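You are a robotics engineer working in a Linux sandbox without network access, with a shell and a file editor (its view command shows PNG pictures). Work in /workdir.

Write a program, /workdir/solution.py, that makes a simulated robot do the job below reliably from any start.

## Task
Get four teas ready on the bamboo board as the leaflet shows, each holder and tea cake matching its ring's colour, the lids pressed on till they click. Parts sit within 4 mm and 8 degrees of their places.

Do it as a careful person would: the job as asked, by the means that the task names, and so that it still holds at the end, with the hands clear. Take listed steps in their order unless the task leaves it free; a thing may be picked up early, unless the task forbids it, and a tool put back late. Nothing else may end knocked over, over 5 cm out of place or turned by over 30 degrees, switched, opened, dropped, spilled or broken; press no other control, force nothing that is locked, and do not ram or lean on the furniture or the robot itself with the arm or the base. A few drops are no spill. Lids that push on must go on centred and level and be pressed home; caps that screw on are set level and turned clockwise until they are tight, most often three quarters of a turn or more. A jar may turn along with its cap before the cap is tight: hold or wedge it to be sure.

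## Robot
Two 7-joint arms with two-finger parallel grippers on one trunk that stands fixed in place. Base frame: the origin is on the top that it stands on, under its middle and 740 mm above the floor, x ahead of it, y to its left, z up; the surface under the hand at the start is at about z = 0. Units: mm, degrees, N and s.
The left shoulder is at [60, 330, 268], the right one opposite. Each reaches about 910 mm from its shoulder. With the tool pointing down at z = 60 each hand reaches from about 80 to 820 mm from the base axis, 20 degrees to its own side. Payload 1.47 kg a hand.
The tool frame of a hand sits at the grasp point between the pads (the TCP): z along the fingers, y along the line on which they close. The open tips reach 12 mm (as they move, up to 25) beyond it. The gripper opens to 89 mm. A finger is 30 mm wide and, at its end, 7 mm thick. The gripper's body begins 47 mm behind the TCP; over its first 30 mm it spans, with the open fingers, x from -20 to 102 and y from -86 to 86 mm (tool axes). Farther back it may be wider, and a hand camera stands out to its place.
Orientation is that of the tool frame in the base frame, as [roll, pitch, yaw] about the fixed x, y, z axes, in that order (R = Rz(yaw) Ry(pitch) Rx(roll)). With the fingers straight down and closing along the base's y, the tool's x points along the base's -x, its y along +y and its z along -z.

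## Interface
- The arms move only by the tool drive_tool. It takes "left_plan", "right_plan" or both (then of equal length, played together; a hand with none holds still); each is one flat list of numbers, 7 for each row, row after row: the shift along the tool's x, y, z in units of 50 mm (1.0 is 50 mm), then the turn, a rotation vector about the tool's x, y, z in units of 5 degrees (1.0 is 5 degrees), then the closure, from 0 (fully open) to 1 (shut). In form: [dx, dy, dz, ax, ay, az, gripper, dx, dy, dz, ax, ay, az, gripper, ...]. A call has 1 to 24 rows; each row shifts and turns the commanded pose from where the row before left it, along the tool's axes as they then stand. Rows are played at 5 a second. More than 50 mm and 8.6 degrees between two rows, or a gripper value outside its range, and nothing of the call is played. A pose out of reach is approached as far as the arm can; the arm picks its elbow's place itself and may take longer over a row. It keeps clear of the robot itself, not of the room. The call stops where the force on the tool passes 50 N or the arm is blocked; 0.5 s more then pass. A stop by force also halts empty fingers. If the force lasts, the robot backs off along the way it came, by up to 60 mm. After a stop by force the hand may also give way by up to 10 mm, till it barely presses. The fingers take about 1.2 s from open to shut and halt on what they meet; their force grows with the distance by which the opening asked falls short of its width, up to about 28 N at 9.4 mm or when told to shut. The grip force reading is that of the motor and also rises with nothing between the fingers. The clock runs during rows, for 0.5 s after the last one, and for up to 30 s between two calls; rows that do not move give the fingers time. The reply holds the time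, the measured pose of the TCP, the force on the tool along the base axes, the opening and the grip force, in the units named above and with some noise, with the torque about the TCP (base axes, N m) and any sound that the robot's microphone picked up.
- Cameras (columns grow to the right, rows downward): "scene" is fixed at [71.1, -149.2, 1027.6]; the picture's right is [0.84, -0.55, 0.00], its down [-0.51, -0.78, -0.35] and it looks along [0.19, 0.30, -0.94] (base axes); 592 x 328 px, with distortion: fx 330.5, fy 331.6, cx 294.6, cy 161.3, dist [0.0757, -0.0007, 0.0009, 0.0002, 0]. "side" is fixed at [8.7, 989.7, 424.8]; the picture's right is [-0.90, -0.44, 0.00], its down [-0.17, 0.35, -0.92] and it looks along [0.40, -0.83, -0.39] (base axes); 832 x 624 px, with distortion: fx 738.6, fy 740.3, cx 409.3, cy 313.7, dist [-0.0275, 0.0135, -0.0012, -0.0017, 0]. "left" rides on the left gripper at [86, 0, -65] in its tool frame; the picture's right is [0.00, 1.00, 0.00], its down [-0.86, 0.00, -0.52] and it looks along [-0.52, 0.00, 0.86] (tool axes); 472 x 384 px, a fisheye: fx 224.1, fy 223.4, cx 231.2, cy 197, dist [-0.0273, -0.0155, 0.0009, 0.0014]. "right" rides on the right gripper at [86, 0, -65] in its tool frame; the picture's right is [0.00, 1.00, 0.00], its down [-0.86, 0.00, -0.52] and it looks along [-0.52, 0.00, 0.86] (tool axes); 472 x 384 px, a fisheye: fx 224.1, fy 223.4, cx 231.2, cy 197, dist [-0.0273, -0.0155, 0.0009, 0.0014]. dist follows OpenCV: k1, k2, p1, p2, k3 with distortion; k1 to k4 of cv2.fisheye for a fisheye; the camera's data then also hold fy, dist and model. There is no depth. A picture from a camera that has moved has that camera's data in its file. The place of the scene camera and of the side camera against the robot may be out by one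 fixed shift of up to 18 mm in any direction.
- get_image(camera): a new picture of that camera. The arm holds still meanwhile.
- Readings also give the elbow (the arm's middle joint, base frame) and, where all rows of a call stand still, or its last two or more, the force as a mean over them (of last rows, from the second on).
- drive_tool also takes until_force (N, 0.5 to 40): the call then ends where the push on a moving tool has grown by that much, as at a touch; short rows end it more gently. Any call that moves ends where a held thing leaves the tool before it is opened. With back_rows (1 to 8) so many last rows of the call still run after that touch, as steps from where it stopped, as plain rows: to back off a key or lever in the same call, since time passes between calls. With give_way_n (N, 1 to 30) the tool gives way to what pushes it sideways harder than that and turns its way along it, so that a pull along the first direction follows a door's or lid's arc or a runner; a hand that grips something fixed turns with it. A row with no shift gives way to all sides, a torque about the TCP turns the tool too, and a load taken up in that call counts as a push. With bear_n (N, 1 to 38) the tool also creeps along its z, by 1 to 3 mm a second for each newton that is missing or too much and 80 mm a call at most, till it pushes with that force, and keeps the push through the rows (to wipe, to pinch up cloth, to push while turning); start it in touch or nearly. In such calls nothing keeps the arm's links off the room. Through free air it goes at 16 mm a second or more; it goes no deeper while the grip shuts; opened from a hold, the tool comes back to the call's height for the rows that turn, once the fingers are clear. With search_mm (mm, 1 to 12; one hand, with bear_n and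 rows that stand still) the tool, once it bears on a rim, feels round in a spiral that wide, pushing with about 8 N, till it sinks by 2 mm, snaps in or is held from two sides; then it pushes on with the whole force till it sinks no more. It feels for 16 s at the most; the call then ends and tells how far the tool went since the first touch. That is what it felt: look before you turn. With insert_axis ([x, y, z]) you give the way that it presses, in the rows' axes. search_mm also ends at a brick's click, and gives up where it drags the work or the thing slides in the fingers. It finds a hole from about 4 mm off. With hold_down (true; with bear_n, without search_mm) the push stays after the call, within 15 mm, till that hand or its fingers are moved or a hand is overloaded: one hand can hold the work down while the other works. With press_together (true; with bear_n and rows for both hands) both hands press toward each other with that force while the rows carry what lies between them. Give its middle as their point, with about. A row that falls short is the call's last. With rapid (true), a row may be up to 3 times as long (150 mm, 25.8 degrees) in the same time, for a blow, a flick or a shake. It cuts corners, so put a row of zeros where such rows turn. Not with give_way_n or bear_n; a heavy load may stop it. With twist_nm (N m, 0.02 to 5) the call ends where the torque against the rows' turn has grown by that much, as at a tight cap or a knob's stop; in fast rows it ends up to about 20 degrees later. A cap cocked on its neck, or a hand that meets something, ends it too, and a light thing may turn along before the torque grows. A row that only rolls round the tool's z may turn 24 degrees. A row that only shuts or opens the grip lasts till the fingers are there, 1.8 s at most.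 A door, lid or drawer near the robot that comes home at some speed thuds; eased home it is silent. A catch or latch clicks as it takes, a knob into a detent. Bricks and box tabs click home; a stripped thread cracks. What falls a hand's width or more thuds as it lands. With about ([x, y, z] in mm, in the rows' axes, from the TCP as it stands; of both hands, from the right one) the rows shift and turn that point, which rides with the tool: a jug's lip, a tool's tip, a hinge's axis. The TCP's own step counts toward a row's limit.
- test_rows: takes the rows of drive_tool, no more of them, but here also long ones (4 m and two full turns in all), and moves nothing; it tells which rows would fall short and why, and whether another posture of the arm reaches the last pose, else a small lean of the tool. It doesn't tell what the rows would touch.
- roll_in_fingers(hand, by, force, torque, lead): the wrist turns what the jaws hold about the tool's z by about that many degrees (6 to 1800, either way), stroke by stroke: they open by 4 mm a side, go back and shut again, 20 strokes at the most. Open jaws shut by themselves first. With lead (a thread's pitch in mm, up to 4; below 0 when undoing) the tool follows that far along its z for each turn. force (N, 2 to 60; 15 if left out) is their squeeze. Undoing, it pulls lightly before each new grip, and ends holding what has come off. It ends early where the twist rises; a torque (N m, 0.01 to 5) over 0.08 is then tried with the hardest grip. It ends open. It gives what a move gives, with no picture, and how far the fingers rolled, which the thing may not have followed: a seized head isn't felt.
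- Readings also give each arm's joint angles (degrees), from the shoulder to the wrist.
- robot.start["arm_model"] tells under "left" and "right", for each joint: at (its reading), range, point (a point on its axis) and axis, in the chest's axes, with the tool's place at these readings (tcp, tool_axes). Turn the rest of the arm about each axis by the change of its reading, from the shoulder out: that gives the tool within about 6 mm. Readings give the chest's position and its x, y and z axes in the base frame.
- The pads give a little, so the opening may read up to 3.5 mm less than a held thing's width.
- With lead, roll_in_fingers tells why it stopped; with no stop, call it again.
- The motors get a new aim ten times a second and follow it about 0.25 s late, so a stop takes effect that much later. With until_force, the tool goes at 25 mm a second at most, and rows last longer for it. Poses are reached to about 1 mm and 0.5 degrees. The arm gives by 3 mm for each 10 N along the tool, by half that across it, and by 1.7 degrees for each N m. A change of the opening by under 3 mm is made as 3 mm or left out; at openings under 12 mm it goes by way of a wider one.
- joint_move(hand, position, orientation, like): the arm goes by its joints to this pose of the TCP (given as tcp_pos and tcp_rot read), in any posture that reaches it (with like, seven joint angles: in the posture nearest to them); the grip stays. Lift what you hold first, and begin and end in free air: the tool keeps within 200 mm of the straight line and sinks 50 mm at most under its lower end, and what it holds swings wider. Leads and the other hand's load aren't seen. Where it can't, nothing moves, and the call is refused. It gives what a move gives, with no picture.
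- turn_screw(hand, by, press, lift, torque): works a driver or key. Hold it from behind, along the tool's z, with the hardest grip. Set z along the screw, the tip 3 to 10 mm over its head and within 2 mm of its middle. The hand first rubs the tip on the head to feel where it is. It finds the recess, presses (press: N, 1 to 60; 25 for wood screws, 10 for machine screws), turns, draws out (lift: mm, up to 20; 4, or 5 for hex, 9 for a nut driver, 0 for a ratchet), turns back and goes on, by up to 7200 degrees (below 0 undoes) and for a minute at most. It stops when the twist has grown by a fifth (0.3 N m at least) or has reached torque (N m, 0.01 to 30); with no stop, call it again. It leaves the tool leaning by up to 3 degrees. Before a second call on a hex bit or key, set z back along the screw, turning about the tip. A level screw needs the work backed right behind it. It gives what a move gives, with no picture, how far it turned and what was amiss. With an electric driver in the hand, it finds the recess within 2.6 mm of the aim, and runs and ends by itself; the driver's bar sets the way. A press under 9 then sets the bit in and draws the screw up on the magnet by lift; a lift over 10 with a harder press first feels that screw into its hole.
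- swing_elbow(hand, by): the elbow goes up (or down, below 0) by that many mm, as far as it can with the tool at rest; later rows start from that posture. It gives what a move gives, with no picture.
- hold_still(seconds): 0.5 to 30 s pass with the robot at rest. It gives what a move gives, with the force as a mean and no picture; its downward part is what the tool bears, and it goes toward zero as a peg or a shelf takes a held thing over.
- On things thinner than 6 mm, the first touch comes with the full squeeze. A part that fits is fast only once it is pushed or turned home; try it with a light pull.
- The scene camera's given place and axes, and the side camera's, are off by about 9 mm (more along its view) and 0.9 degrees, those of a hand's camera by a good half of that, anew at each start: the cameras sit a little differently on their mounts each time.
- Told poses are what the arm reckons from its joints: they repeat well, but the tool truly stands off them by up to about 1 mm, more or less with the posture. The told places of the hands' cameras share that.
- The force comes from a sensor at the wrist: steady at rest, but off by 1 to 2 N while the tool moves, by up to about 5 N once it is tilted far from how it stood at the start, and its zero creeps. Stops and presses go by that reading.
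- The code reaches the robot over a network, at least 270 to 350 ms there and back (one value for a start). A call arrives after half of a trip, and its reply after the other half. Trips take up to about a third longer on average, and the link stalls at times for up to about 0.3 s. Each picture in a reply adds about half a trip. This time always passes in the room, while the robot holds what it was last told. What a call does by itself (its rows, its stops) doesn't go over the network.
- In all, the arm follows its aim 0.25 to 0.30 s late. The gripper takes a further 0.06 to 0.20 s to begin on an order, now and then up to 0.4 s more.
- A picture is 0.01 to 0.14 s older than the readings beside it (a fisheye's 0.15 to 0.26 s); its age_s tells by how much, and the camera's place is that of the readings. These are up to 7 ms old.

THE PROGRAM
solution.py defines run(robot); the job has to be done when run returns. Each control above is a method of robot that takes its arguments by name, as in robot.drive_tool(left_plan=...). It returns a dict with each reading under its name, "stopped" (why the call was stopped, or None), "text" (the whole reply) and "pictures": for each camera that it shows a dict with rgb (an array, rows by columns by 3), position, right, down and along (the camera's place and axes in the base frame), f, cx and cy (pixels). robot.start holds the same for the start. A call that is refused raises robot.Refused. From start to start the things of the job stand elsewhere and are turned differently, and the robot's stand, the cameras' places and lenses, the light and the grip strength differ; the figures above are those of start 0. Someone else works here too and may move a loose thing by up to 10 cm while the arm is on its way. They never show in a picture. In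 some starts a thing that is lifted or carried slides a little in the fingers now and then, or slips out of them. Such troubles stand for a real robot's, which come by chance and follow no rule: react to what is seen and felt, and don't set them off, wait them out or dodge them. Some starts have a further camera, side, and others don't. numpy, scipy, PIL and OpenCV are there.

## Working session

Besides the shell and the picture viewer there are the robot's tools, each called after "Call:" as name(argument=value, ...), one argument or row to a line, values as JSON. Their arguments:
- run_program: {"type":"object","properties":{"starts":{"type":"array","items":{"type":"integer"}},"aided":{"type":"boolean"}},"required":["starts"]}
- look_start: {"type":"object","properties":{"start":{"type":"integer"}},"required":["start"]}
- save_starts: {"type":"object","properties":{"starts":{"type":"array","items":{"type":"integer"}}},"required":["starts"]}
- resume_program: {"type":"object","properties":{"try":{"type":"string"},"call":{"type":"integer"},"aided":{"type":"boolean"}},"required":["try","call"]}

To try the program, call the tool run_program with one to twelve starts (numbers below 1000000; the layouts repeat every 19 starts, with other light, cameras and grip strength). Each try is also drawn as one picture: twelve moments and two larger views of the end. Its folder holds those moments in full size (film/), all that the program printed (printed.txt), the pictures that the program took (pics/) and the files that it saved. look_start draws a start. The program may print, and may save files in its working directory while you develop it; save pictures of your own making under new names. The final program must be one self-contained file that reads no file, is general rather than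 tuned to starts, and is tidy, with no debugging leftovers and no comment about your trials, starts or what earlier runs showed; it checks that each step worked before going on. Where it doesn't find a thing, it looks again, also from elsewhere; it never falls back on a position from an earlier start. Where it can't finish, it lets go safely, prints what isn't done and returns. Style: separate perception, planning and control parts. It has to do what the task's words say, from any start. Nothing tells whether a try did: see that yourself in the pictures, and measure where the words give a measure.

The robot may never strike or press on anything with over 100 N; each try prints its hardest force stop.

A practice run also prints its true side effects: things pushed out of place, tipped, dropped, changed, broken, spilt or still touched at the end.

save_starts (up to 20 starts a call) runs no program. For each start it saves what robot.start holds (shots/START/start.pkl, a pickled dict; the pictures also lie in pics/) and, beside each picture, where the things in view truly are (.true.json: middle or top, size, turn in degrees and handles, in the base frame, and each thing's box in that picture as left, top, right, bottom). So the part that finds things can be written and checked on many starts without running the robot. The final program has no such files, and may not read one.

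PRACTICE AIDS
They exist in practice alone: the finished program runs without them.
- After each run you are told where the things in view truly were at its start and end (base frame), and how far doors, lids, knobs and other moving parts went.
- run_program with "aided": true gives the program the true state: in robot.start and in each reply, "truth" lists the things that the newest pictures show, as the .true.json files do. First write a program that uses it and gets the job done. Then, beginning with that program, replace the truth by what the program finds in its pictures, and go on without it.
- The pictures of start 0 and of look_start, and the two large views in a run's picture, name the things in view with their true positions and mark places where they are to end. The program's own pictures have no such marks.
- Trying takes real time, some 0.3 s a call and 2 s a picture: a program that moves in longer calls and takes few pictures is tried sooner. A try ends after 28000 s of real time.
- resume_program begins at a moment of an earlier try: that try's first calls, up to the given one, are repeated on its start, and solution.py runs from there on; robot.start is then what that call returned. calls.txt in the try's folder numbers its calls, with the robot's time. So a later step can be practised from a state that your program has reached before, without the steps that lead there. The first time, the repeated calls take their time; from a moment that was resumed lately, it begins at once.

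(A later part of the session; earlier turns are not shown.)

```bash
cd /workdir && cat > dev/measure.py <<'EOF'
# rows: start | board x y yaw | holder x y yaw, cake x y for blue, green, yellow, red | cups x y
import sys,numpy as np
R={'blue':(56,-52),'green':(-56,52),'yellow':(56,52),'red':(-56,-52)}
h=lambda a:np.array([np.cos(np.radians(a)),np.sin(np.radians(a))])
for l in sys.stdin:
    if not l.strip(): continue
    s,b,hc,cups=[np.array(x.split(),float) for x in l.split('|')]
    ring=[b[:2]+x*h(b[2])+y*h(b[2]+90) for x,y in R.values()]; hc=hc.reshape(4,5); cups=cups.reshape(4,2)
    H=[np.linalg.norm(r[:2]-12*h(r[2])-g) for r,g in zip(hc,ring)]; Hm=[np.linalg.norm(r[:2]-12*h(b[2])-g) for r,g in zip(hc,ring)]
    print(int(s[0]),'holder axis %.1f middle %.1f turn %.0f'%(max(H),max(Hm),abs(hc[:,2]-b[2]).max()),'cake %.1f'%max(np.linalg.norm(r[3:]-g) for r,g in zip(hc,ring)),'cup/lid %.1f'%max(np.linalg.norm(cups-g,axis=1).min() for g in ring))
EOF
python3 dev/measure.py <<'EOF'
1001|280 37 -92|225 -30 -92 226 -19 333 80 -92 335 92 328 -32 -93 330 -20 229 83 -92 229 94|230 94 334 91 330 -20 226 -18
1002|295 40 -90|243 -28 -90 243 -16 347 84 -90 346 95 347 -30 -92 347 -17 243 84 -90 242 96|243 95 347 95 347 -17 244 -15
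1003|295 40 -90|241 -28 -90 242 -16 346 85 -91 345 97 347 -29 -91 346 -17 242 84 -90 240 95|241 95 346 96 346 -15 243 -16
1004|265 35 -89|212 -34 -90 212 -23 315 79 -88 316 90 317 -32 -91 317 -20 211 80 -89 210 90|211 91 315 91 318 -20 213 -23
1005|270 -18 -92|216 -86 -93 215 -74 322 24 -91 323 36 318 -89 -93 318 -76 218 29 -91 218 39|219 40 323 36 319 -76 217 -73
1006|291 140 -92|237 74 -92 238 86 343 182 -92 345 194 339 70 -94 340 82 239 187 -92 240 198|240 199 345 194 341 82 238 87
1007|259 141 -89|206 71 -91 207 83 309 186 -93 310 199 311 73 -90 312 85 206 185 -88 206 195|207 196 310 198 313 84 207 83
1008|272 39 -94|215 -25 -91 214 -13 327 80 -96 328 91 317 -33 -95 319 -20 224 88 -94 223 100|224 100 328 91 320 -21 215 -13
1009|295 40 -90|242 -28 -90 243 -17 346 84 -89 347 97 345 -28 -91 346 -16 243 86 -90 241 96|242 97 347 96 347 -16 242 -16
1010|295 -10 -90|242 -79 -91 242 -66 346 34 -90 347 45 346 -79 -91 347 -66 242 35 -90 242 47|242 46 348 45 348 -67 243 -67
1011|295 90 -90|242 21 -88 242 34 346 135 -90 347 145 345 22 -91 346 34 242 135 -89 242 147|243 147 347 146 347 34 242 33
1012|292 39 -87|244 -33 -86 243 -22 340 86 -86 340 99 348 -27 -87 347 -15 236 80 -89 234 93|236 92 340 99 348 -14 244 -22
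EOF
ls runs/035_start1001 runs/035_start1001/film; python3 - <<'EOF'
import cv2,glob,numpy as np
ims=[]
for r in sorted(glob.glob('/workdir/runs/035_*')):
    F=sorted(glob.glob(r+'/pics/*_left.png')+glob.glob(r+'/pics/*_right.png'),key=lambda f:int(f.split('/')[-1].split('_')[0]))
    im=cv2.imread(F[-1]); ims.append(cv2.putText(im,r[-4:],(5,25),0,.8,(0,255,255),2))
cv2.imwrite('/tmp/m.png',np.vstack([np.hstack(ims[i:i+4]) for i in range(0,12,4)]))
EOF
```

```text
1001 holder axis 1.6 middle 1.8 turn 1 cake 1.9 cup/lid 0.9
1002 holder axis 2.1 middle 2.0 turn 2 cake 1.4 cup/lid 1.4
1003 holder axis 2.0 middle 2.0 turn 1 cake 3.2 cup/lid 2.2
1004 holder axis 2.3 middle 2.3 turn 2 cake 2.3 cup/lid 1.5
1005 holder axis 2.2 middle 2.0 turn 1 cake 2.1 cup/lid 1.3
1006 holder axis 2.0 middle 2.0 turn 2 cake 1.0 cup/lid 1.6
1007 holder axis 2.1 middle 2.5 turn 4 cake 1.5 cup/lid 2.2
1008 holder axis 2.0 middle 2.2 turn 3 cake 2.2 cup/lid 1.5
1009 holder axis 2.0 middle 2.0 turn 1 cake 2.0 cup/lid 1.4
1010 holder axis 1.4 middle 1.4 turn 1 cake 1.4 cup/lid 1.4
1011 holder axis 1.8 middle 2.0 turn 2 cake 1.4 cup/lid 1.4
1012 holder axis 1.9 middle 1.8 turn 2 cake 3.2 cup/lid 2.6
runs/035_start1001:
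calls.txt
film
film.png
pics
printed.txt
solution.py

runs/035_start1001/film:
00_0s.png
01_42s.png
02_77s.png
03_137s.png
04_195s.png
05_277s.png
06_381s.png
07_529s.png
08_691s.png
09_852s.png
10_998s.png
11_1145s.png
```

View /tmp/m.png

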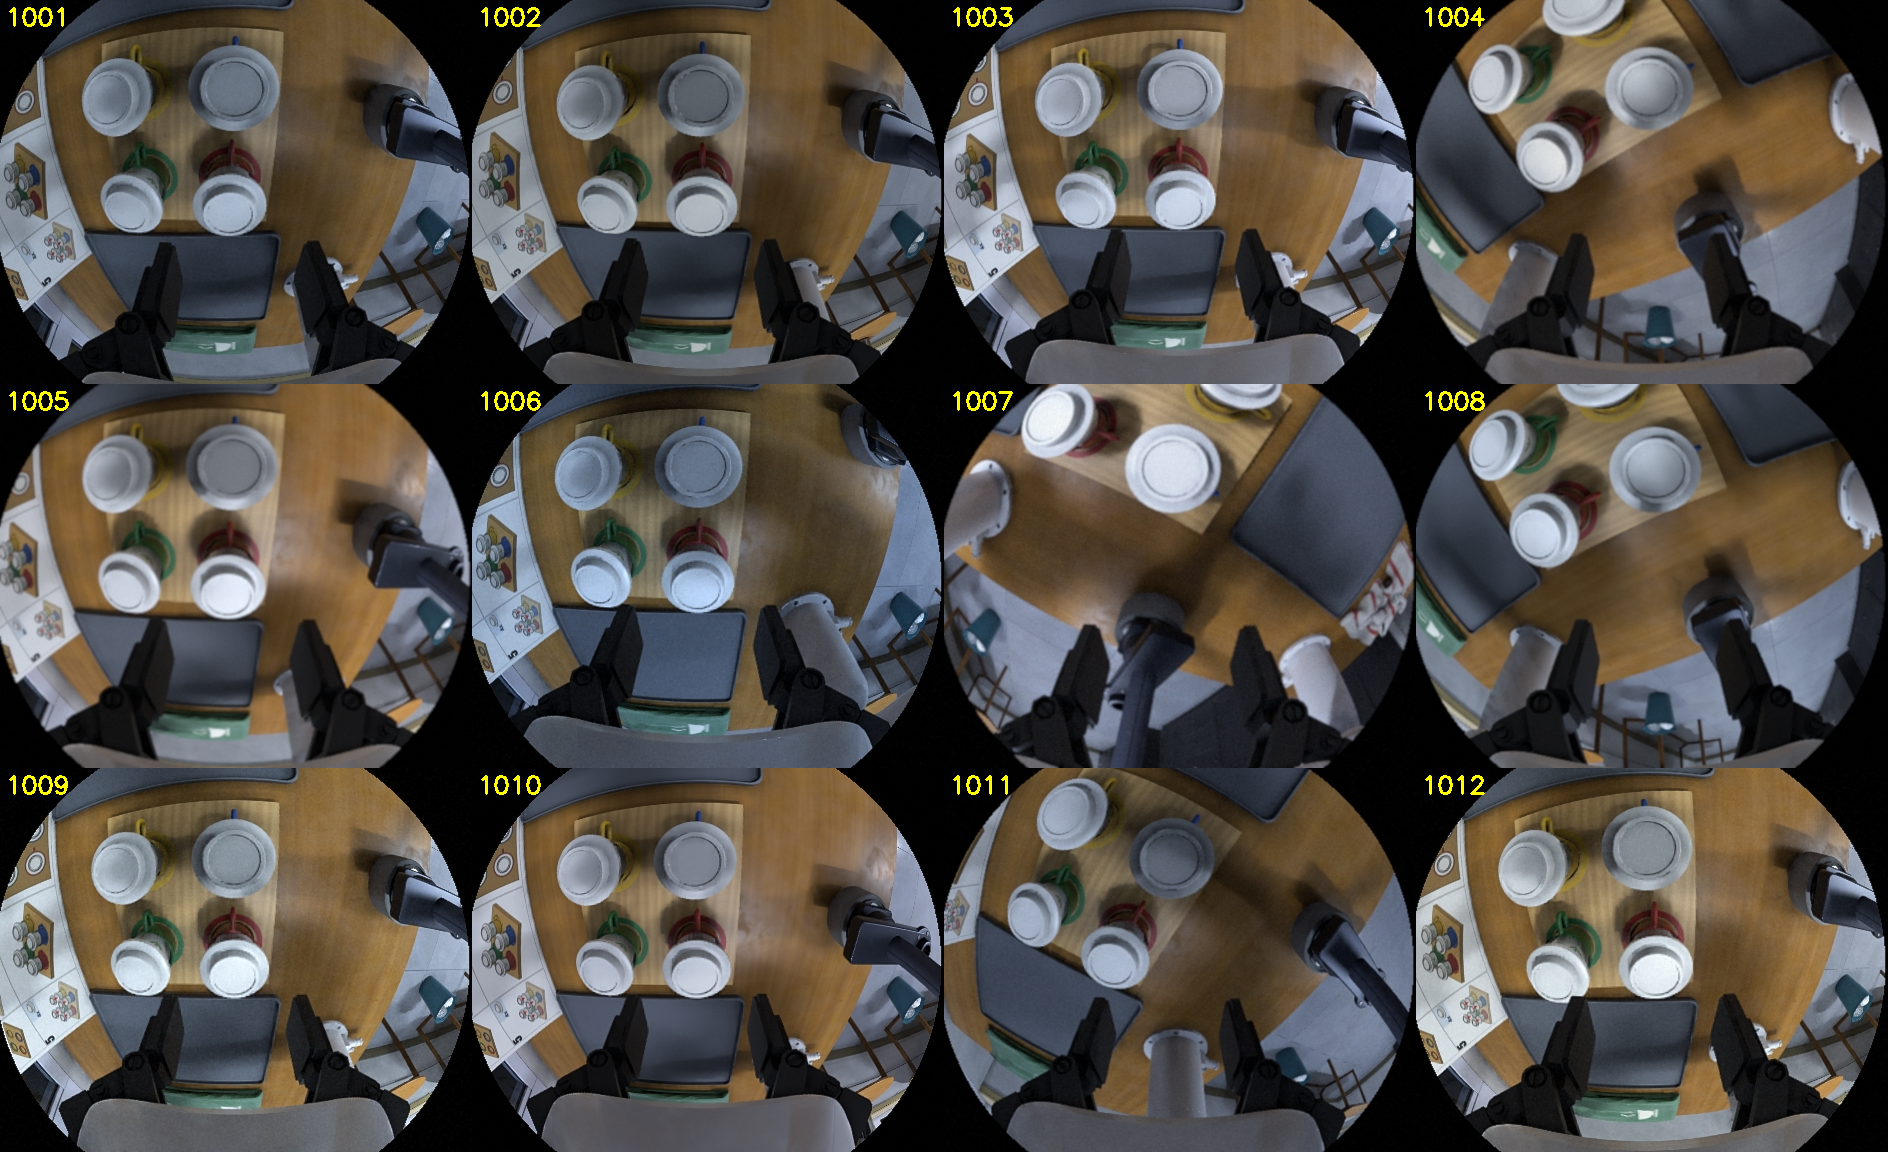

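```bash
cd /workdir && cp solution.py dev/solution_run035.py && cat dev/t36.py; cat > dev/t46.py <<'EOF'
import re,glob,numpy as np,collections
np.set_printoptions(precision=2,suppress=True,linewidth=200)
D=collections.defaultdict(list)
for f in sorted(glob.glob('runs/02[59]_*/log.txt')+glob.glob('runs/033_*/log.txt')):
    arm=None; ring=None; last={}
    for l in open(f):
        m=re.match(r'\s+drive (\w+)',l)
        if m: arm=m[1]
        m=re.match(r'\s*seen_in_place (\w+) (\w+)',l) or re.match(r'\s*check_placed (\w+) (\w+)',l)
        if m: ring=m[2]
        m=re.match(r'\s+placed \w+ (\w+) \[.*?\] turn \S+ tilt \S+ match (\S+) err \[(.*?)\] tilt 0.*off ring \[(.*?)\]',l)
        if m and ring: last.setdefault((m[1],ring),[]).append((arm,np.array(m[3].split(),float)[:2],np.array(m[4].split(),float)))
    for k,v in last.items(): D[k].append(v[0] if k[0]=='lid' else v[-1])
for k in sorted(D):
    e=np.array([v[1] for v in D[k]]); o=np.array([v[2] for v in D[k]])
    print(k,len(e),collections.Counter(v[0] for v in D[k]).most_common(2),'meas err',e.mean(0),'sd',e.std(0),'| seen off',o.mean(0),'sd',o.std(0),'max',np.hypot(*o.T).max().round(1))
EOF
python3 dev/t46.py
```

```text
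# bias of the cake's measure in its cup, along and across the line of sight
from lab import *
import re
E=[];C=[];B=[]
for run in sorted(glob.glob('runs/02[3-9]_*')):
    for f in sorted(glob.glob(f'{run}/v*seen_in_place.pkl')):
        d=load(f)
        if not d['truth']: continue
        S=pickle.loads(d['scene']); T=tool(d)
        sc=Scene(); sc.board=Board(**S['board']); sc.loose=[Part(**p) for p in S['loose']]; sc.placed={k:Part(**p) for k,p in S['placed'].items()}
        ring=min(RING_AT,key=lambda r:apart(sc.board.ring(r),T.position+75*heading(T.turn)))
        if ('cake',ring) not in sc.placed or ('lid',ring) in sc.placed or 'look_in_seats' in d['stack']: continue
        v=view(d,d['corr']); sc.refit_board(v); sc.refit_placed(v,'cup',ring)
        if not sc.refit_placed(v,'cake',ring): continue
        tp=truth_parts(d['truth']); tb=truth_board(d['truth'])
        cake,cup=sc.placed['cake',ring],sc.placed['cup',ring]
        tk=[p for p in tp if p.kind=='cake' and p.colour==ring]; tc=[p for p in tp if p.kind=='cup' and apart(p.base,cup.base)<10]
        if not tk or not tc or tb is None or apart(tk[0].base,cake.base)>10: continue
        R=heading(np.array([T.turn,T.turn+90]))
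        E.append([*(R@(cake.base-tk[0].base)),*(R@(cup.base-tc[0].base)),*(R@(sc.board.ring(ring)-tb.ring(ring))),list(RING_AT).index(ring),tk[0].true_tilt,cake.match,*(R@(cake.base-v.eye))])
E=np.array(E); np.save('/tmp/t36.npy',E); print(len(E))
print('cake',E[:,:2].mean(0),E[:,:2].std(0)); print('cup',E[:,2:4].mean(0),E[:,2:4].std(0)); print('ring',E[:,4:6].mean(0),E[:,4:6].std(0))
D=E[:,:2]-E[:,2:4]; print('cake-cup',D.mean(0),D.std(0)); D2=E[:,:2]-E[:,4:6]; print('cake-ring',D2.mean(0),D2.std(0)); D3=E[:,2:4]-E[:,4:6]; print('cup-ring',D3.mean(0),D3.std(0))
for i,r in enumerate(RING_AT): m=E[:,6]==i; print(r,m.sum(),D[m].mean(0),D[m].std(0),E[m,8].mean())
print('tilt',np.bincount(E[:,7].astype(int)),'sight',E[:,9:11].mean(0),E[:,9:11].std(0))
('cake', 'blue') 30 [('right', 30)] meas err [-0.32  0.59] sd [0.52 0.55] | seen off [-1.06  0.96] sd [1.18 1.08] max 4.3
('cake', 'green') 28 [('right', 28)] meas err [-0.5   0.82] sd [0.58 0.42] | seen off [-0.66 -0.15] sd [0.96 0.84] max 2.9
('cake', 'red') 30 [('left', 30)] meas err [-0.03  0.24] sd [0.71 0.51] | seen off [-0.59  0.22] sd [1.14 0.92] max 4.3
('cake', 'yellow') 30 [('left', 29), ('right', 1)] meas err [-0.13  0.25] sd [0.83 0.72] | seen off [-1.15  0.81] sd [1.27 1.13] max 3.7
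('cup', 'blue') 30 [('right', 30)] meas err [0.08 0.14] sd [0.61 0.49] | seen off [-0.36  0.48] sd [0.91 0.9 ] max 2.5
('cup', 'green') 31 [('left', 31)] meas err [-0.39  0.45] sd [0.52 0.52] | seen off [-0.52 -0.42] sd [0.72 1.01] max 2.5
('cup', 'red') 31 [('left', 31)] meas err [-0.51  0.28] sd [0.51 0.48] | seen off [-0.88 -0.1 ] sd [0.97 0.78] max 2.8
('cup', 'yellow') 31 [('right', 30), ('left', 1)] meas err [0.01 0.05] sd [0.61 0.53] | seen off [-0.43  1.18] sd [0.81 0.71] max 2.8
('holder', 'blue') 32 [('left', 31), ('right', 1)] meas err [-0.02  0.02] sd [0.42 0.49] | seen off [ 0.01 -0.44] sd [0.48 0.65] max 1.8
('holder', 'green') 32 [('left', 32)] meas err [-0.23  0.13] sd [0.41 0.44] | seen off [ 0.25 -0.31] sd [0.51 0.69] max 1.8
('holder', 'red') 32 [('right', 32)] meas err [-0.02  0.05] sd [0.54 0.56] | seen off [0.1 0.3] sd [0.42 0.61] max 1.6
('holder', 'yellow') 31 [('right', 29), ('left', 2)] meas err [ 0.19 -0.02] sd [0.52 0.37] | seen off [-0.04  0.45] sd [0.57 0.62] max 1.7
('lid', 'green') 27 [('left', 27)] meas err [-0.22  0.3 ] sd [0.42 0.44] | seen off [-0.9  -0.16] sd [1.05 0.82] max 2.9
('lid', 'red') 27 [('left', 27)] meas err [-0.38  0.13] sd [0.6  0.49] | seen off [-1.16  0.31] sd [1.13 1.03] max 3.5
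('lid', 'yellow') 27 [('right', 27)] meas err [0.08 0.05] sd [0.65 0.52] | seen off [-0.76  0.36] sd [1.07 0.92] max 2.7
```

Call:
run_program(
  starts=[500010,500011,500012,500013,500014,500015,500016],
)

```text
start 500010: the program ran to its end; ended at 1153 s after 596 calls; force stops 0; side effects: none; picture: runs/036_start500010/film.png
truly, at the start (base frame, mm): bamboo cup board middle [278.0, 49.0, 9.0], turned -90.0 degrees; blue cup holder middle [218.0, 429.0, 25.0], turned 30.0 degrees; white guest cup middle [452.0, 415.0, 41.0], turned -130.0 degrees; blue tea cake middle [380.0, -260.0, 14.0], turned 0.0 degrees; green cup holder middle [206.0, 251.0, 25.0], turned 107.0 degrees; white guest cup middle [452.0, 265.0, 41.0], turned -50.0 degrees; green tea cake middle [300.0, -260.0, 14.0], turned 0.0 degrees; yellow cup holder middle [231.0, -180.0, 25.0], turned 75.0 degrees; white guest cup middle [452.0, -185.0, 41.0], turned -130.0 degrees; yellow tea cake middle [300.0, 340.0, 14.0], turned 0.0 degrees; red cup holder middle [231.0, -340.0, 25.0], turned -75.0 degrees; white guest cup middle [452.0, -335.0, 41.0], turned -50.0 degrees; red tea cake middle [380.0, 340.0, 14.0], turned 0.0 degrees; white cup lid middle [340.0, 428.0, 13.0], turned 0.0 degrees; white cup lid middle [340.0, 252.0, 13.0], turned 0.0 degrees; white cup lid middle [340.0, -172.0, 13.0], turned 0.0 degrees
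truly, at the end (base frame, mm): bamboo cup board middle [278.0, 49.0, 9.0], turned -90.0 degrees; blue cup holder middle [226.0, -20.0, 29.0], turned -89.0 degrees; white guest cup middle [224.0, 106.0, 49.0], turned 163.0 degrees; blue tea cake middle [226.0, -9.0, 28.0], turned 52.0 degrees; green cup holder middle [329.0, 94.0, 29.0], turned -88.0 degrees; white guest cup middle [330.0, 105.0, 49.0], turned -80.0 degrees; green tea cake middle [330.0, 104.0, 28.0], turned 31.0 degrees; yellow cup holder middle [330.0, -20.0, 29.0], turned -91.0 degrees; white guest cup middle [330.0, -8.0, 49.0], turned -99.0 degrees; yellow tea cake middle [329.0, -8.0, 28.0], turned -50.0 degrees; red cup holder middle [226.0, 94.0, 29.0], turned -90.0 degrees; white guest cup middle [226.0, -8.0, 49.0], turned 19.0 degrees; red tea cake middle [223.0, 105.0, 28.0], turned -53.0 degrees; white cup lid middle [224.0, 106.0, 91.0], turned -70.0 degrees; white cup lid middle [330.0, 105.0, 91.0], turned -110.0 degrees; white cup lid middle [330.0, -8.0, 91.0], turned 100.0 degrees
All four teas are ready.

start 500011: the program ran to its end; ended at 1120 s after 611 calls; force stops 0; side effects: none; picture: runs/036_start500011/film.png
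truly, at the start (base frame, mm): bamboo cup board middle [289.0, 46.0, 9.0], turned -93.0 degrees; blue cup holder middle [231.0, 420.0, 25.0], turned 75.0 degrees; white guest cup middle [452.0, 415.0, 41.0], turned -130.0 degrees; blue tea cake middle [380.0, -260.0, 14.0], turned 0.0 degrees; green cup holder middle [102.0, 207.0, 21.0], turned -7.0 degrees; white guest cup middle [452.0, 265.0, 41.0], turned -50.0 degrees; green tea cake middle [300.0, -260.0, 14.0], turned 0.0 degrees; yellow cup holder middle [231.0, -180.0, 25.0], turned 75.0 degrees; white guest cup middle [452.0, -185.0, 41.0], turned -130.0 degrees; yellow tea cake middle [300.0, 340.0, 14.0], turned 0.0 degrees; red cup holder middle [231.0, -340.0, 25.0], turned -75.0 degrees; white guest cup middle [452.0, -335.0, 41.0], turned -50.0 degrees; red tea cake middle [380.0, 340.0, 14.0], turned 0.0 degrees; white cup lid middle [340.0, 428.0, 13.0], turned 0.0 degrees; white cup lid middle [340.0, 252.0, 13.0], turned 0.0 degrees; white cup lid middle [340.0, -172.0, 13.0], turned 0.0 degrees
truly, at the end (base frame, mm): bamboo cup board middle [289.0, 46.0, 9.0], turned -93.0 degrees; blue cup holder middle [233.0, -21.0, 29.0], turned -92.0 degrees; white guest cup middle [240.0, 103.0, 49.0], turned 160.0 degrees; blue tea cake middle [232.0, -9.0, 28.0], turned 52.0 degrees; green cup holder middle [342.0, 87.0, 29.0], turned -91.0 degrees; white guest cup middle [342.0, 99.0, 49.0], turned -80.0 degrees; green tea cake middle [342.0, 98.0, 28.0], turned 30.0 degrees; yellow cup holder middle [336.0, -26.0, 29.0], turned -94.0 degrees; white guest cup middle [338.0, -13.0, 49.0], turned -100.0 degrees; yellow tea cake middle [338.0, -13.0, 28.0], turned -50.0 degrees; red cup holder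 middle [238.0, 92.0, 29.0], turned -92.0 degrees; white guest cup middle [233.0, -9.0, 49.0], turned 19.0 degrees; red tea cake middle [238.0, 103.0, 28.0], turned -51.0 degrees; white cup lid middle [240.0, 103.0, 91.0], turned -70.0 degrees; white cup lid middle [342.0, 99.0, 91.0], turned -110.0 degrees; white cup lid middle [338.0, -13.0, 91.0], turned 100.0 degrees
All four teas are ready.

start 500012: the program ran to its end; ended at 1106 s after 601 calls; force stops 0; side effects: none; picture: runs/036_start500012/film.png
truly, at the start (base frame, mm): bamboo cup board middle [295.0, 90.0, 9.0], turned -90.0 degrees; blue cup holder middle [198.0, 434.0, 25.0], turned 122.0 degrees; white guest cup middle [446.0, 464.0, 41.0], turned -130.0 degrees; blue tea cake middle [370.0, -211.0, 14.0], turned 0.0 degrees; green cup holder middle [224.0, 311.0, 25.0], turned -75.0 degrees; white guest cup middle [445.0, 314.0, 41.0], turned -50.0 degrees; green tea cake middle [290.0, -210.0, 14.0], turned 0.0 degrees; yellow cup holder middle [221.0, -130.0, 25.0], turned 75.0 degrees; white guest cup middle [442.0, -136.0, 41.0], turned -130.0 degrees; yellow tea cake middle [294.0, 390.0, 14.0], turned 0.0 degrees; red cup holder middle [220.0, -289.0, 25.0], turned -75.0 degrees; white guest cup middle [441.0, -286.0, 41.0], turned -50.0 degrees; red tea cake middle [374.0, 389.0, 14.0], turned 0.0 degrees; white cup lid middle [334.0, 478.0, 13.0], turned 0.0 degrees; white cup lid middle [333.0, 302.0, 13.0], turned 0.0 degrees; white cup lid middle [330.0, -122.0, 13.0], turned 0.0 degrees
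truly, at the end (base frame, mm): bamboo cup board middle [295.0, 90.0, 9.0], turned -90.0 degrees; blue cup holder middle [243.0, 21.0, 29.0], turned -88.0 degrees; white guest cup middle [242.0, 146.0, 49.0], turned 175.0 degrees; blue tea cake middle [242.0, 32.0, 28.0], turned 30.0 degrees; green cup holder middle [346.0, 134.0, 29.0], turned -91.0 degrees; white guest cup middle [347.0, 146.0, 49.0], turned -84.0 degrees; green tea cake middle [347.0, 146.0, 28.0], turned 40.0 degrees; yellow cup holder middle [346.0, 21.0, 29.0], turned -91.0 degrees; white guest cup middle [346.0, 34.0, 49.0], turned -104.0 degrees; yellow tea cake middle [346.0, 32.0, 28.0], turned -57.0 degrees; red cup holder middle [243.0, 135.0, 29.0], turned -91.0 degrees; white guest cup middle [242.0, 32.0, 49.0], turned 11.0 degrees; red tea cake middle [241.0, 145.0, 28.0], turned -79.0 degrees; white cup lid middle [242.0, 146.0, 91.0], turned -90.0 degrees; white cup lid middle [347.0, 146.0, 91.0], turned -120.0 degrees; white cup lid middle [346.0, 34.0, 91.0], turned 89.0 degrees
Setback: the red holder is not where it was.
All four teas are ready.

start 500013: the program ran to its end; ended at 1169 s after 613 calls; force stops 0; side effects: none; picture: runs/036_start500013/film.png
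truly, at the start (base frame, mm): bamboo cup board middle [284.0, 36.0, 9.0], turned -90.0 degrees; blue cup holder middle [173.0, 367.0, 25.0], turned 120.0 degrees; white guest cup middle [428.0, 419.0, 41.0], turned -129.0 degrees; blue tea cake middle [373.0, -258.0, 14.0], turned 1.0 degrees; green cup holder middle [172.0, 240.0, 25.0], turned -114.0 degrees; white guest cup middle [432.0, 269.0, 41.0], turned -49.0 degrees; green tea cake middle [293.0, -260.0, 14.0], turned 1.0 degrees; yellow cup holder middle [222.0, -182.0, 25.0], turned 76.0 degrees; white guest cup middle [443.0, -181.0, 41.0], turned -129.0 degrees; yellow tea cake middle [278.0, 340.0, 14.0], turned 1.0 degrees; red cup holder middle [226.0, -341.0, 25.0], turned -74.0 degrees; white guest cup middle [447.0, -331.0, 41.0], turned -49.0 degrees; red tea cake middle [358.0, 342.0, 14.0], turned 1.0 degrees; white cup lid middle [316.0, 429.0, 13.0], turned 1.0 degrees; white cup lid middle [320.0, 253.0, 13.0], turned 1.0 degrees; white cup lid middle [331.0, -171.0, 13.0], turned 1.0 degrees
truly, at the end (base frame, mm): bamboo cup board middle [284.0, 36.0, 9.0], turned -90.0 degrees; blue cup holder middle [231.0, -32.0, 29.0], turned -90.0 degrees; white guest cup middle [232.0, 93.0, 49.0], turned 164.0 degrees; blue tea cake middle [232.0, -19.0, 28.0], turned 54.0 degrees; green cup holder middle [335.0, 80.0, 29.0], turned -93.0 degrees; white guest cup middle [336.0, 93.0, 49.0], turned -89.0 degrees; green tea cake middle [337.0, 91.0, 28.0], turned 37.0 degrees; yellow cup holder middle [335.0, -33.0, 29.0], turned -92.0 degrees; white guest cup middle [335.0, -20.0, 49.0], turned -111.0 degrees; yellow tea cake middle [335.0, -20.0, 28.0], turned -54.0 degrees; red cup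 holder middle [231.0, 81.0, 29.0], turned -91.0 degrees; white guest cup middle [232.0, -19.0, 49.0], turned -1.0 degrees; red tea cake middle [231.0, 93.0, 28.0], turned -54.0 degrees; white cup lid middle [232.0, 93.0, 91.0], turned -68.0 degrees; white cup lid middle [336.0, 93.0, 91.0], turned -108.0 degrees; white cup lid middle [335.0, -20.0, 91.0], turned 101.0 degrees
Setback: the white cup is not where it was.
All four teas are ready.

start 500014: the program ran to its end; ended at 1150 s after 597 calls; force stops 0; side effects: none; picture: runs/036_start500014/film.png
truly, at the start (base frame, mm): bamboo cup board middle [282.0, 48.0, 9.0], turned -89.0 degrees; blue cup holder middle [215.0, 404.0, 25.0], turned 57.0 degrees; white guest cup middle [449.0, 421.0, 41.0], turned -130.0 degrees; blue tea cake middle [373.0, -253.0, 14.0], turned 0.0 degrees; green cup holder middle [216.0, 288.0, 25.0], turned 28.0 degrees; white guest cup middle [448.0, 271.0, 41.0], turned -50.0 degrees; green tea cake middle [293.0, -253.0, 14.0], turned 0.0 degrees; yellow cup holder middle [224.0, -173.0, 25.0], turned 75.0 degrees; white guest cup middle [445.0, -179.0, 41.0], turned -130.0 degrees; yellow tea cake middle [296.0, 347.0, 14.0], turned 0.0 degrees; red cup holder middle [223.0, -332.0, 25.0], turned -75.0 degrees; white guest cup middle [444.0, -329.0, 41.0], turned -50.0 degrees; red tea cake middle [376.0, 347.0, 14.0], turned 0.0 degrees; white cup lid middle [337.0, 435.0, 13.0], turned 0.0 degrees; white cup lid middle [336.0, 259.0, 13.0], turned 0.0 degrees; white cup lid middle [333.0, -165.0, 13.0], turned 0.0 degrees
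truly, at the end (base frame, mm): bamboo cup board middle [282.0, 48.0, 9.0], turned -89.0 degrees; blue cup holder middle [231.0, -23.0, 29.0], turned -87.0 degrees; white guest cup middle [229.0, 102.0, 49.0], turned 161.0 degrees; blue tea cake middle [231.0, -10.0, 28.0], turned 52.0 degrees; green cup holder middle [332.0, 93.0, 29.0], turned -87.0 degrees; white guest cup middle [333.0, 104.0, 49.0], turned -79.0 degrees; green tea cake middle [333.0, 103.0, 28.0], turned 27.0 degrees; yellow cup holder middle [334.0, -21.0, 29.0], turned -91.0 degrees; white guest cup middle [334.0, -7.0, 49.0], turned -111.0 degrees; yellow tea cake middle [334.0, -8.0, 28.0], turned -50.0 degrees; red cup holder middle [228.0, 91.0, 29.0], turned -87.0 degrees; white guest cup middle [231.0, -9.0, 49.0], turned 22.0 degrees; red tea cake middle [228.0, 103.0, 28.0], turned -50.0 degrees; white cup lid middle [229.0, 102.0, 91.0], turned -70.0 degrees; white cup lid middle [333.0, 104.0, 91.0], turned -121.0 degrees; white cup lid middle [334.0, -7.0, 91.0], turned 100.0 degrees
All four teas are ready.

start 500015: the program ran to its end; ended at 1130 s after 600 calls; force stops 0; side effects: none; picture: runs/036_start500015/film.png
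truly, at the start (base frame, mm): bamboo cup board middle [295.0, 90.0, 9.0], turned -90.0 degrees; blue cup holder middle [212.0, 483.0, 25.0], turned 0.0 degrees; white guest cup middle [438.0, 471.0, 41.0], turned -130.0 degrees; blue tea cake middle [372.0, -205.0, 14.0], turned 0.0 degrees; green cup holder middle [192.0, 293.0, 25.0], turned -137.0 degrees; white guest cup middle [439.0, 321.0, 41.0], turned -50.0 degrees; green tea cake middle [292.0, -206.0, 14.0], turned 1.0 degrees; yellow cup holder middle [222.0, -127.0, 25.0], turned 75.0 degrees; white guest cup middle [443.0, -129.0, 41.0], turned -130.0 degrees; yellow tea cake middle [287.0, 394.0, 14.0], turned 0.0 degrees; red cup holder middle [224.0, -286.0, 25.0], turned -75.0 degrees; white guest cup middle [444.0, -279.0, 41.0], turned -50.0 degrees; red tea cake middle [367.0, 395.0, 14.0], turned 0.0 degrees; white cup lid middle [326.0, 483.0, 13.0], turned 0.0 degrees; white cup lid middle [327.0, 307.0, 13.0], turned 0.0 degrees; white cup lid middle [331.0, -117.0, 13.0], turned 0.0 degrees
truly, at the end (base frame, mm): bamboo cup board middle [295.0, 90.0, 9.0], turned -90.0 degrees; blue cup holder middle [241.0, 22.0, 29.0], turned -92.0 degrees; white guest cup middle [243.0, 147.0, 49.0], turned 160.0 degrees; blue tea cake middle [242.0, 34.0, 28.0], turned 34.0 degrees; green cup holder middle [347.0, 135.0, 29.0], turned -89.0 degrees; white guest cup middle [347.0, 146.0, 49.0], turned -80.0 degrees; green tea cake middle [347.0, 146.0, 28.0], turned 43.0 degrees; yellow cup holder middle [346.0, 21.0, 29.0], turned -91.0 degrees; white guest cup middle [347.0, 34.0, 49.0], turned -102.0 degrees; yellow tea cake middle [347.0, 35.0, 28.0], turned -81.0 degrees; red cup holder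 middle [243.0, 134.0, 29.0], turned -90.0 degrees; white guest cup middle [242.0, 34.0, 49.0], turned 10.0 degrees; red tea cake middle [242.0, 147.0, 28.0], turned -76.0 degrees; white cup lid middle [243.0, 147.0, 91.0], turned -89.0 degrees; white cup lid middle [347.0, 146.0, 91.0], turned -130.0 degrees; white cup lid middle [347.0, 34.0, 91.0], turned 90.0 degrees
All four teas are ready.

start 500016: the program ran to its end; ended at 1088 s after 588 calls; force stops 0; side effects: none; picture: runs/036_start500016/film.png
truly, at the start (base frame, mm): bamboo cup board middle [295.0, 40.0, 9.0], turned -90.0 degrees; blue cup holder middle [198.0, 380.0, 25.0], turned 78.0 degrees; white guest cup middle [443.0, 425.0, 41.0], turned -129.0 degrees; blue tea cake middle [378.0, -251.0, 14.0], turned 1.0 degrees; green cup holder middle [77.0, 131.0, 21.0], turned -83.0 degrees; white guest cup middle [445.0, 275.0, 41.0], turned -49.0 degrees; green tea cake middle [298.0, -252.0, 14.0], turned 1.0 degrees; yellow cup holder middle [229.0, -173.0, 25.0], turned 76.0 degrees; white guest cup middle [450.0, -175.0, 41.0], turned -129.0 degrees; yellow tea cake middle [292.0, 348.0, 14.0], turned 1.0 degrees; red cup holder middle [230.0, -332.0, 25.0], turned -74.0 degrees; white guest cup middle [451.0, -325.0, 41.0], turned -49.0 degrees; red tea cake middle [372.0, 349.0, 14.0], turned 1.0 degrees; white cup lid middle [331.0, 437.0, 13.0], turned 1.0 degrees; white cup lid middle [333.0, 261.0, 13.0], turned 1.0 degrees; white cup lid middle [338.0, -163.0, 13.0], turned 1.0 degrees
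truly, at the end (base frame, mm): bamboo cup board middle [295.0, 40.0, 9.0], turned -90.0 degrees; blue cup holder middle [242.0, -29.0, 29.0], turned -88.0 degrees; white guest cup middle [244.0, 96.0, 49.0], turned 162.0 degrees; blue tea cake middle [243.0, -18.0, 28.0], turned 53.0 degrees; green cup holder middle [347.0, 83.0, 29.0], turned -92.0 degrees; white guest cup middle [348.0, 96.0, 49.0], turned -80.0 degrees; green tea cake middle [350.0, 96.0, 28.0], turned 35.0 degrees; yellow cup holder middle [346.0, -29.0, 29.0], turned -91.0 degrees; white guest cup middle [348.0, -17.0, 49.0], turned -111.0 degrees; yellow tea cake middle [347.0, -17.0, 28.0], turned -54.0 degrees; red cup holder middle [242.0, 84.0, 29.0], turned -91.0 degrees; white guest cup middle [243.0, -18.0, 49.0], turned 2.0 degrees; red tea cake middle [242.0, 96.0, 28.0], turned -52.0 degrees; white cup lid middle [244.0, 96.0, 91.0], turned -69.0 degrees; white cup lid middle [348.0, 96.0, 91.0], turned -120.0 degrees; white cup lid middle [348.0, -17.0, 91.0], turned 101.0 degrees
Setback: the green holder is not where it was.
All four teas are ready.
```

```bash
cd /workdir && python3 dev/measure.py <<'EOF'
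500010|278 49 -90|226 -20 -89 226 -9 329 94 -88 330 104 330 -20 -91 329 -8 226 94 -90 223 105|224 106 330 105 330 -8 226 -8
500011|289 46 -93|233 -21 -92 232 -9 342 87 -91 342 98 336 -26 -94 338 -13 238 92 -92 238 103|240 103 342 99 338 -13 233 -9
500012|295 90 -90|243 21 -88 242 32 346 134 -91 347 146 346 21 -91 346 32 243 135 -91 241 145|242 146 347 146 346 34 242 32
500013|284 36 -90|231 -32 -90 232 -19 335 80 -93 337 91 335 -33 -92 335 -20 231 81 -91 231 93|232 93 336 93 335 -20 232 -19
500014|282 48 -89|231 -23 -87 231 -10 332 93 -87 333 103 334 -21 -91 334 -8 228 91 -87 228 103|229 102 333 104 334 -7 231 -9
500015|295 90 -90|241 22 -92 242 34 347 135 -89 347 146 346 21 -91 347 35 243 134 -90 242 147|243 147 347 146 347 34 242 34
500016|295 40 -90|242 -29 -88 243 -18 347 83 -92 350 96 346 -29 -91 347 -17 242 84 -91 242 96|244 96 348 96 348 -17 243 -18
EOF
cmp solution.py runs/036_start500016/solution.py && cmp solution.py runs/035_start1001/solution.py && echo same file; grep -l Setback runs/03[56]_*/printed.txt | wc -l; cat runs/03[56]_*/printed.txt | sort | uniq -c
python3 - <<'EOF'
import cv2,glob,numpy as np
ims=[]
for r in sorted(glob.glob('/workdir/runs/036_*')):
    im=cv2.imread(sorted(glob.glob(r+'/film/*.png'))[-1]); im=cv2.resize(im,(592,328)); ims.append(cv2.putText(im,r[-6:],(5,25),0,.8,(0,255,255),2))
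ims+= [ims[0]*0]*2
cv2.imwrite('/tmp/m.png',np.vstack([np.hstack(ims[i:i+3]) for i in range(0,9,3)]))
EOF
```

```text
500010 holder axis 1.7 middle 1.4 turn 2 cake 3.0 cup/lid 2.2
500011 holder axis 1.9 middle 1.9 turn 2 cake 2.8 cup/lid 2.1
500012 holder axis 1.3 middle 1.4 turn 2 cake 2.2 cup/lid 2.2
500013 holder axis 1.3 middle 1.4 turn 3 cake 1.4 cup/lid 1.0
500014 holder axis 2.2 middle 2.3 turn 2 cake 1.9 cup/lid 1.1
500015 holder axis 1.6 middle 2.0 turn 2 cake 1.4 cup/lid 1.0
500016 holder axis 1.7 middle 1.4 turn 2 cake 3.0 cup/lid 2.0
same file
9
     19 All four teas are ready.
      1 Setback: the blue holder is not where it was.
      2 Setback: the green holder is not where it was.
      2 Setback: the red holder is not where it was.
      3 Setback: the white cup is not where it was.
      1 Setback: the white lid is not where it was.
```

View /tmp/m.png

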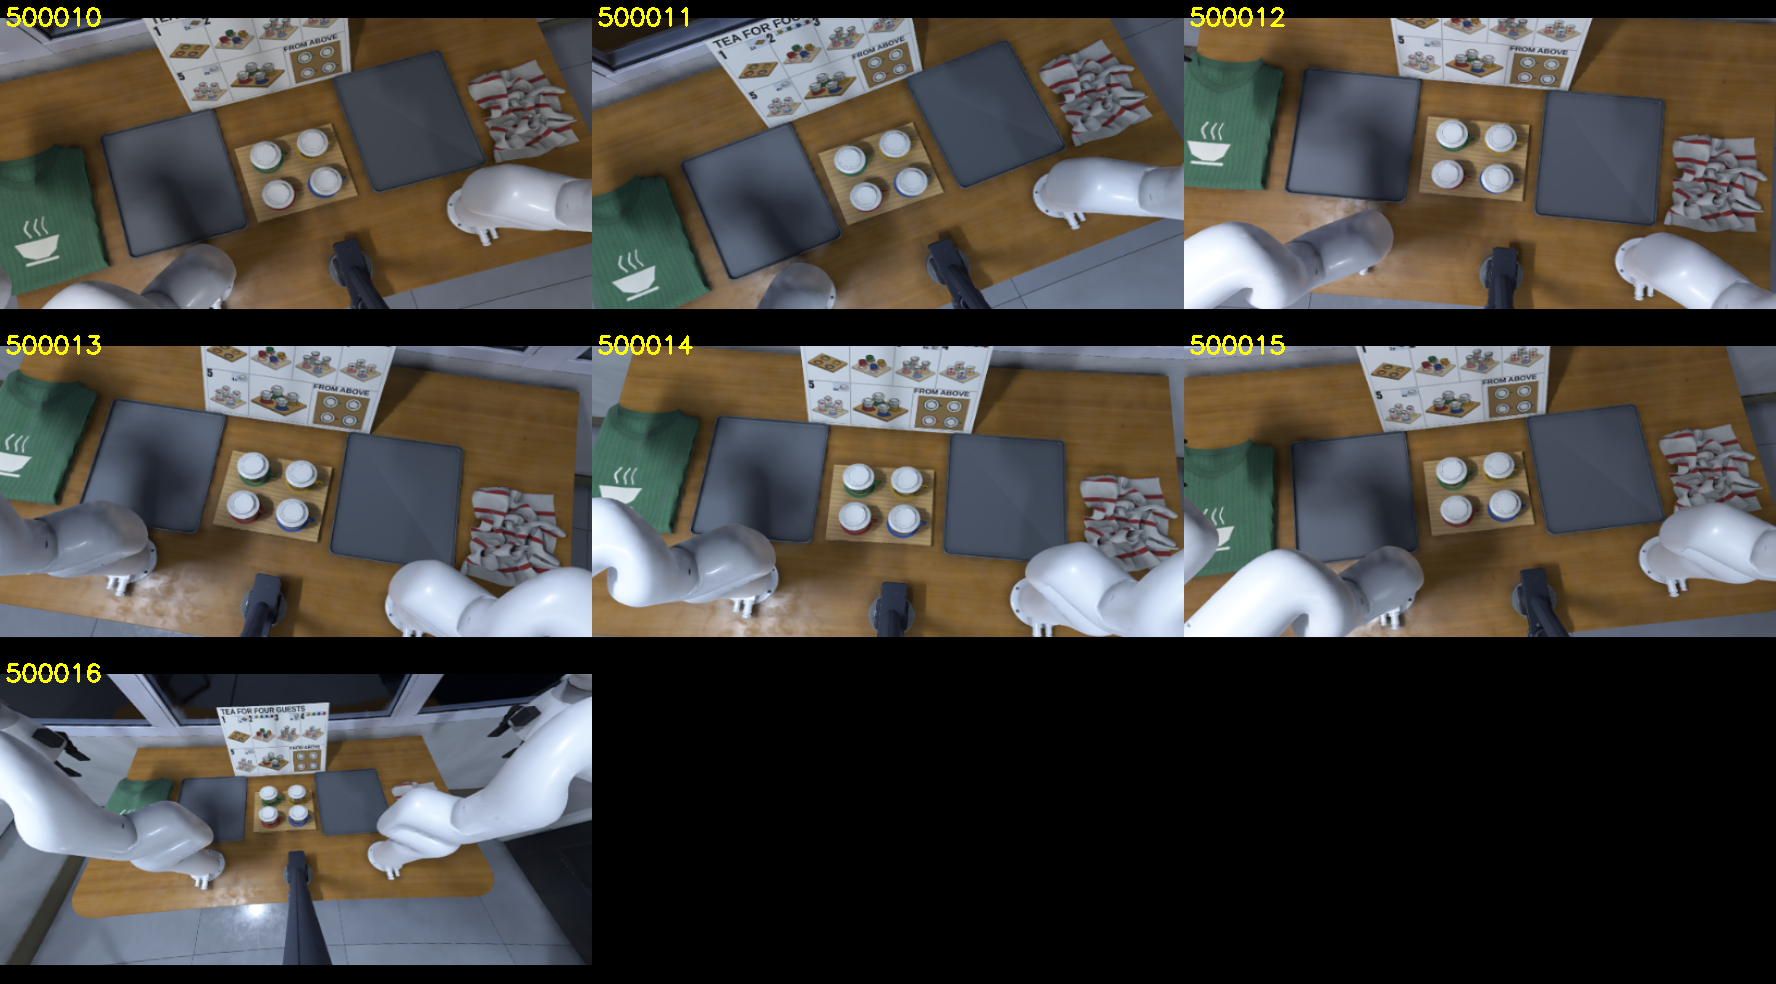

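```bash
cd /workdir && cmp solution.py dev/solution_run035.py && echo "identical to tested build" && python3 -m py_compile solution.py && echo compiles && wc -l solution.py && grep -nE "open\(|truth|pickle|imwrite|\.save\(" solution.py | head
```

```text
identical to tested build
compiles
2029 solution.py
```

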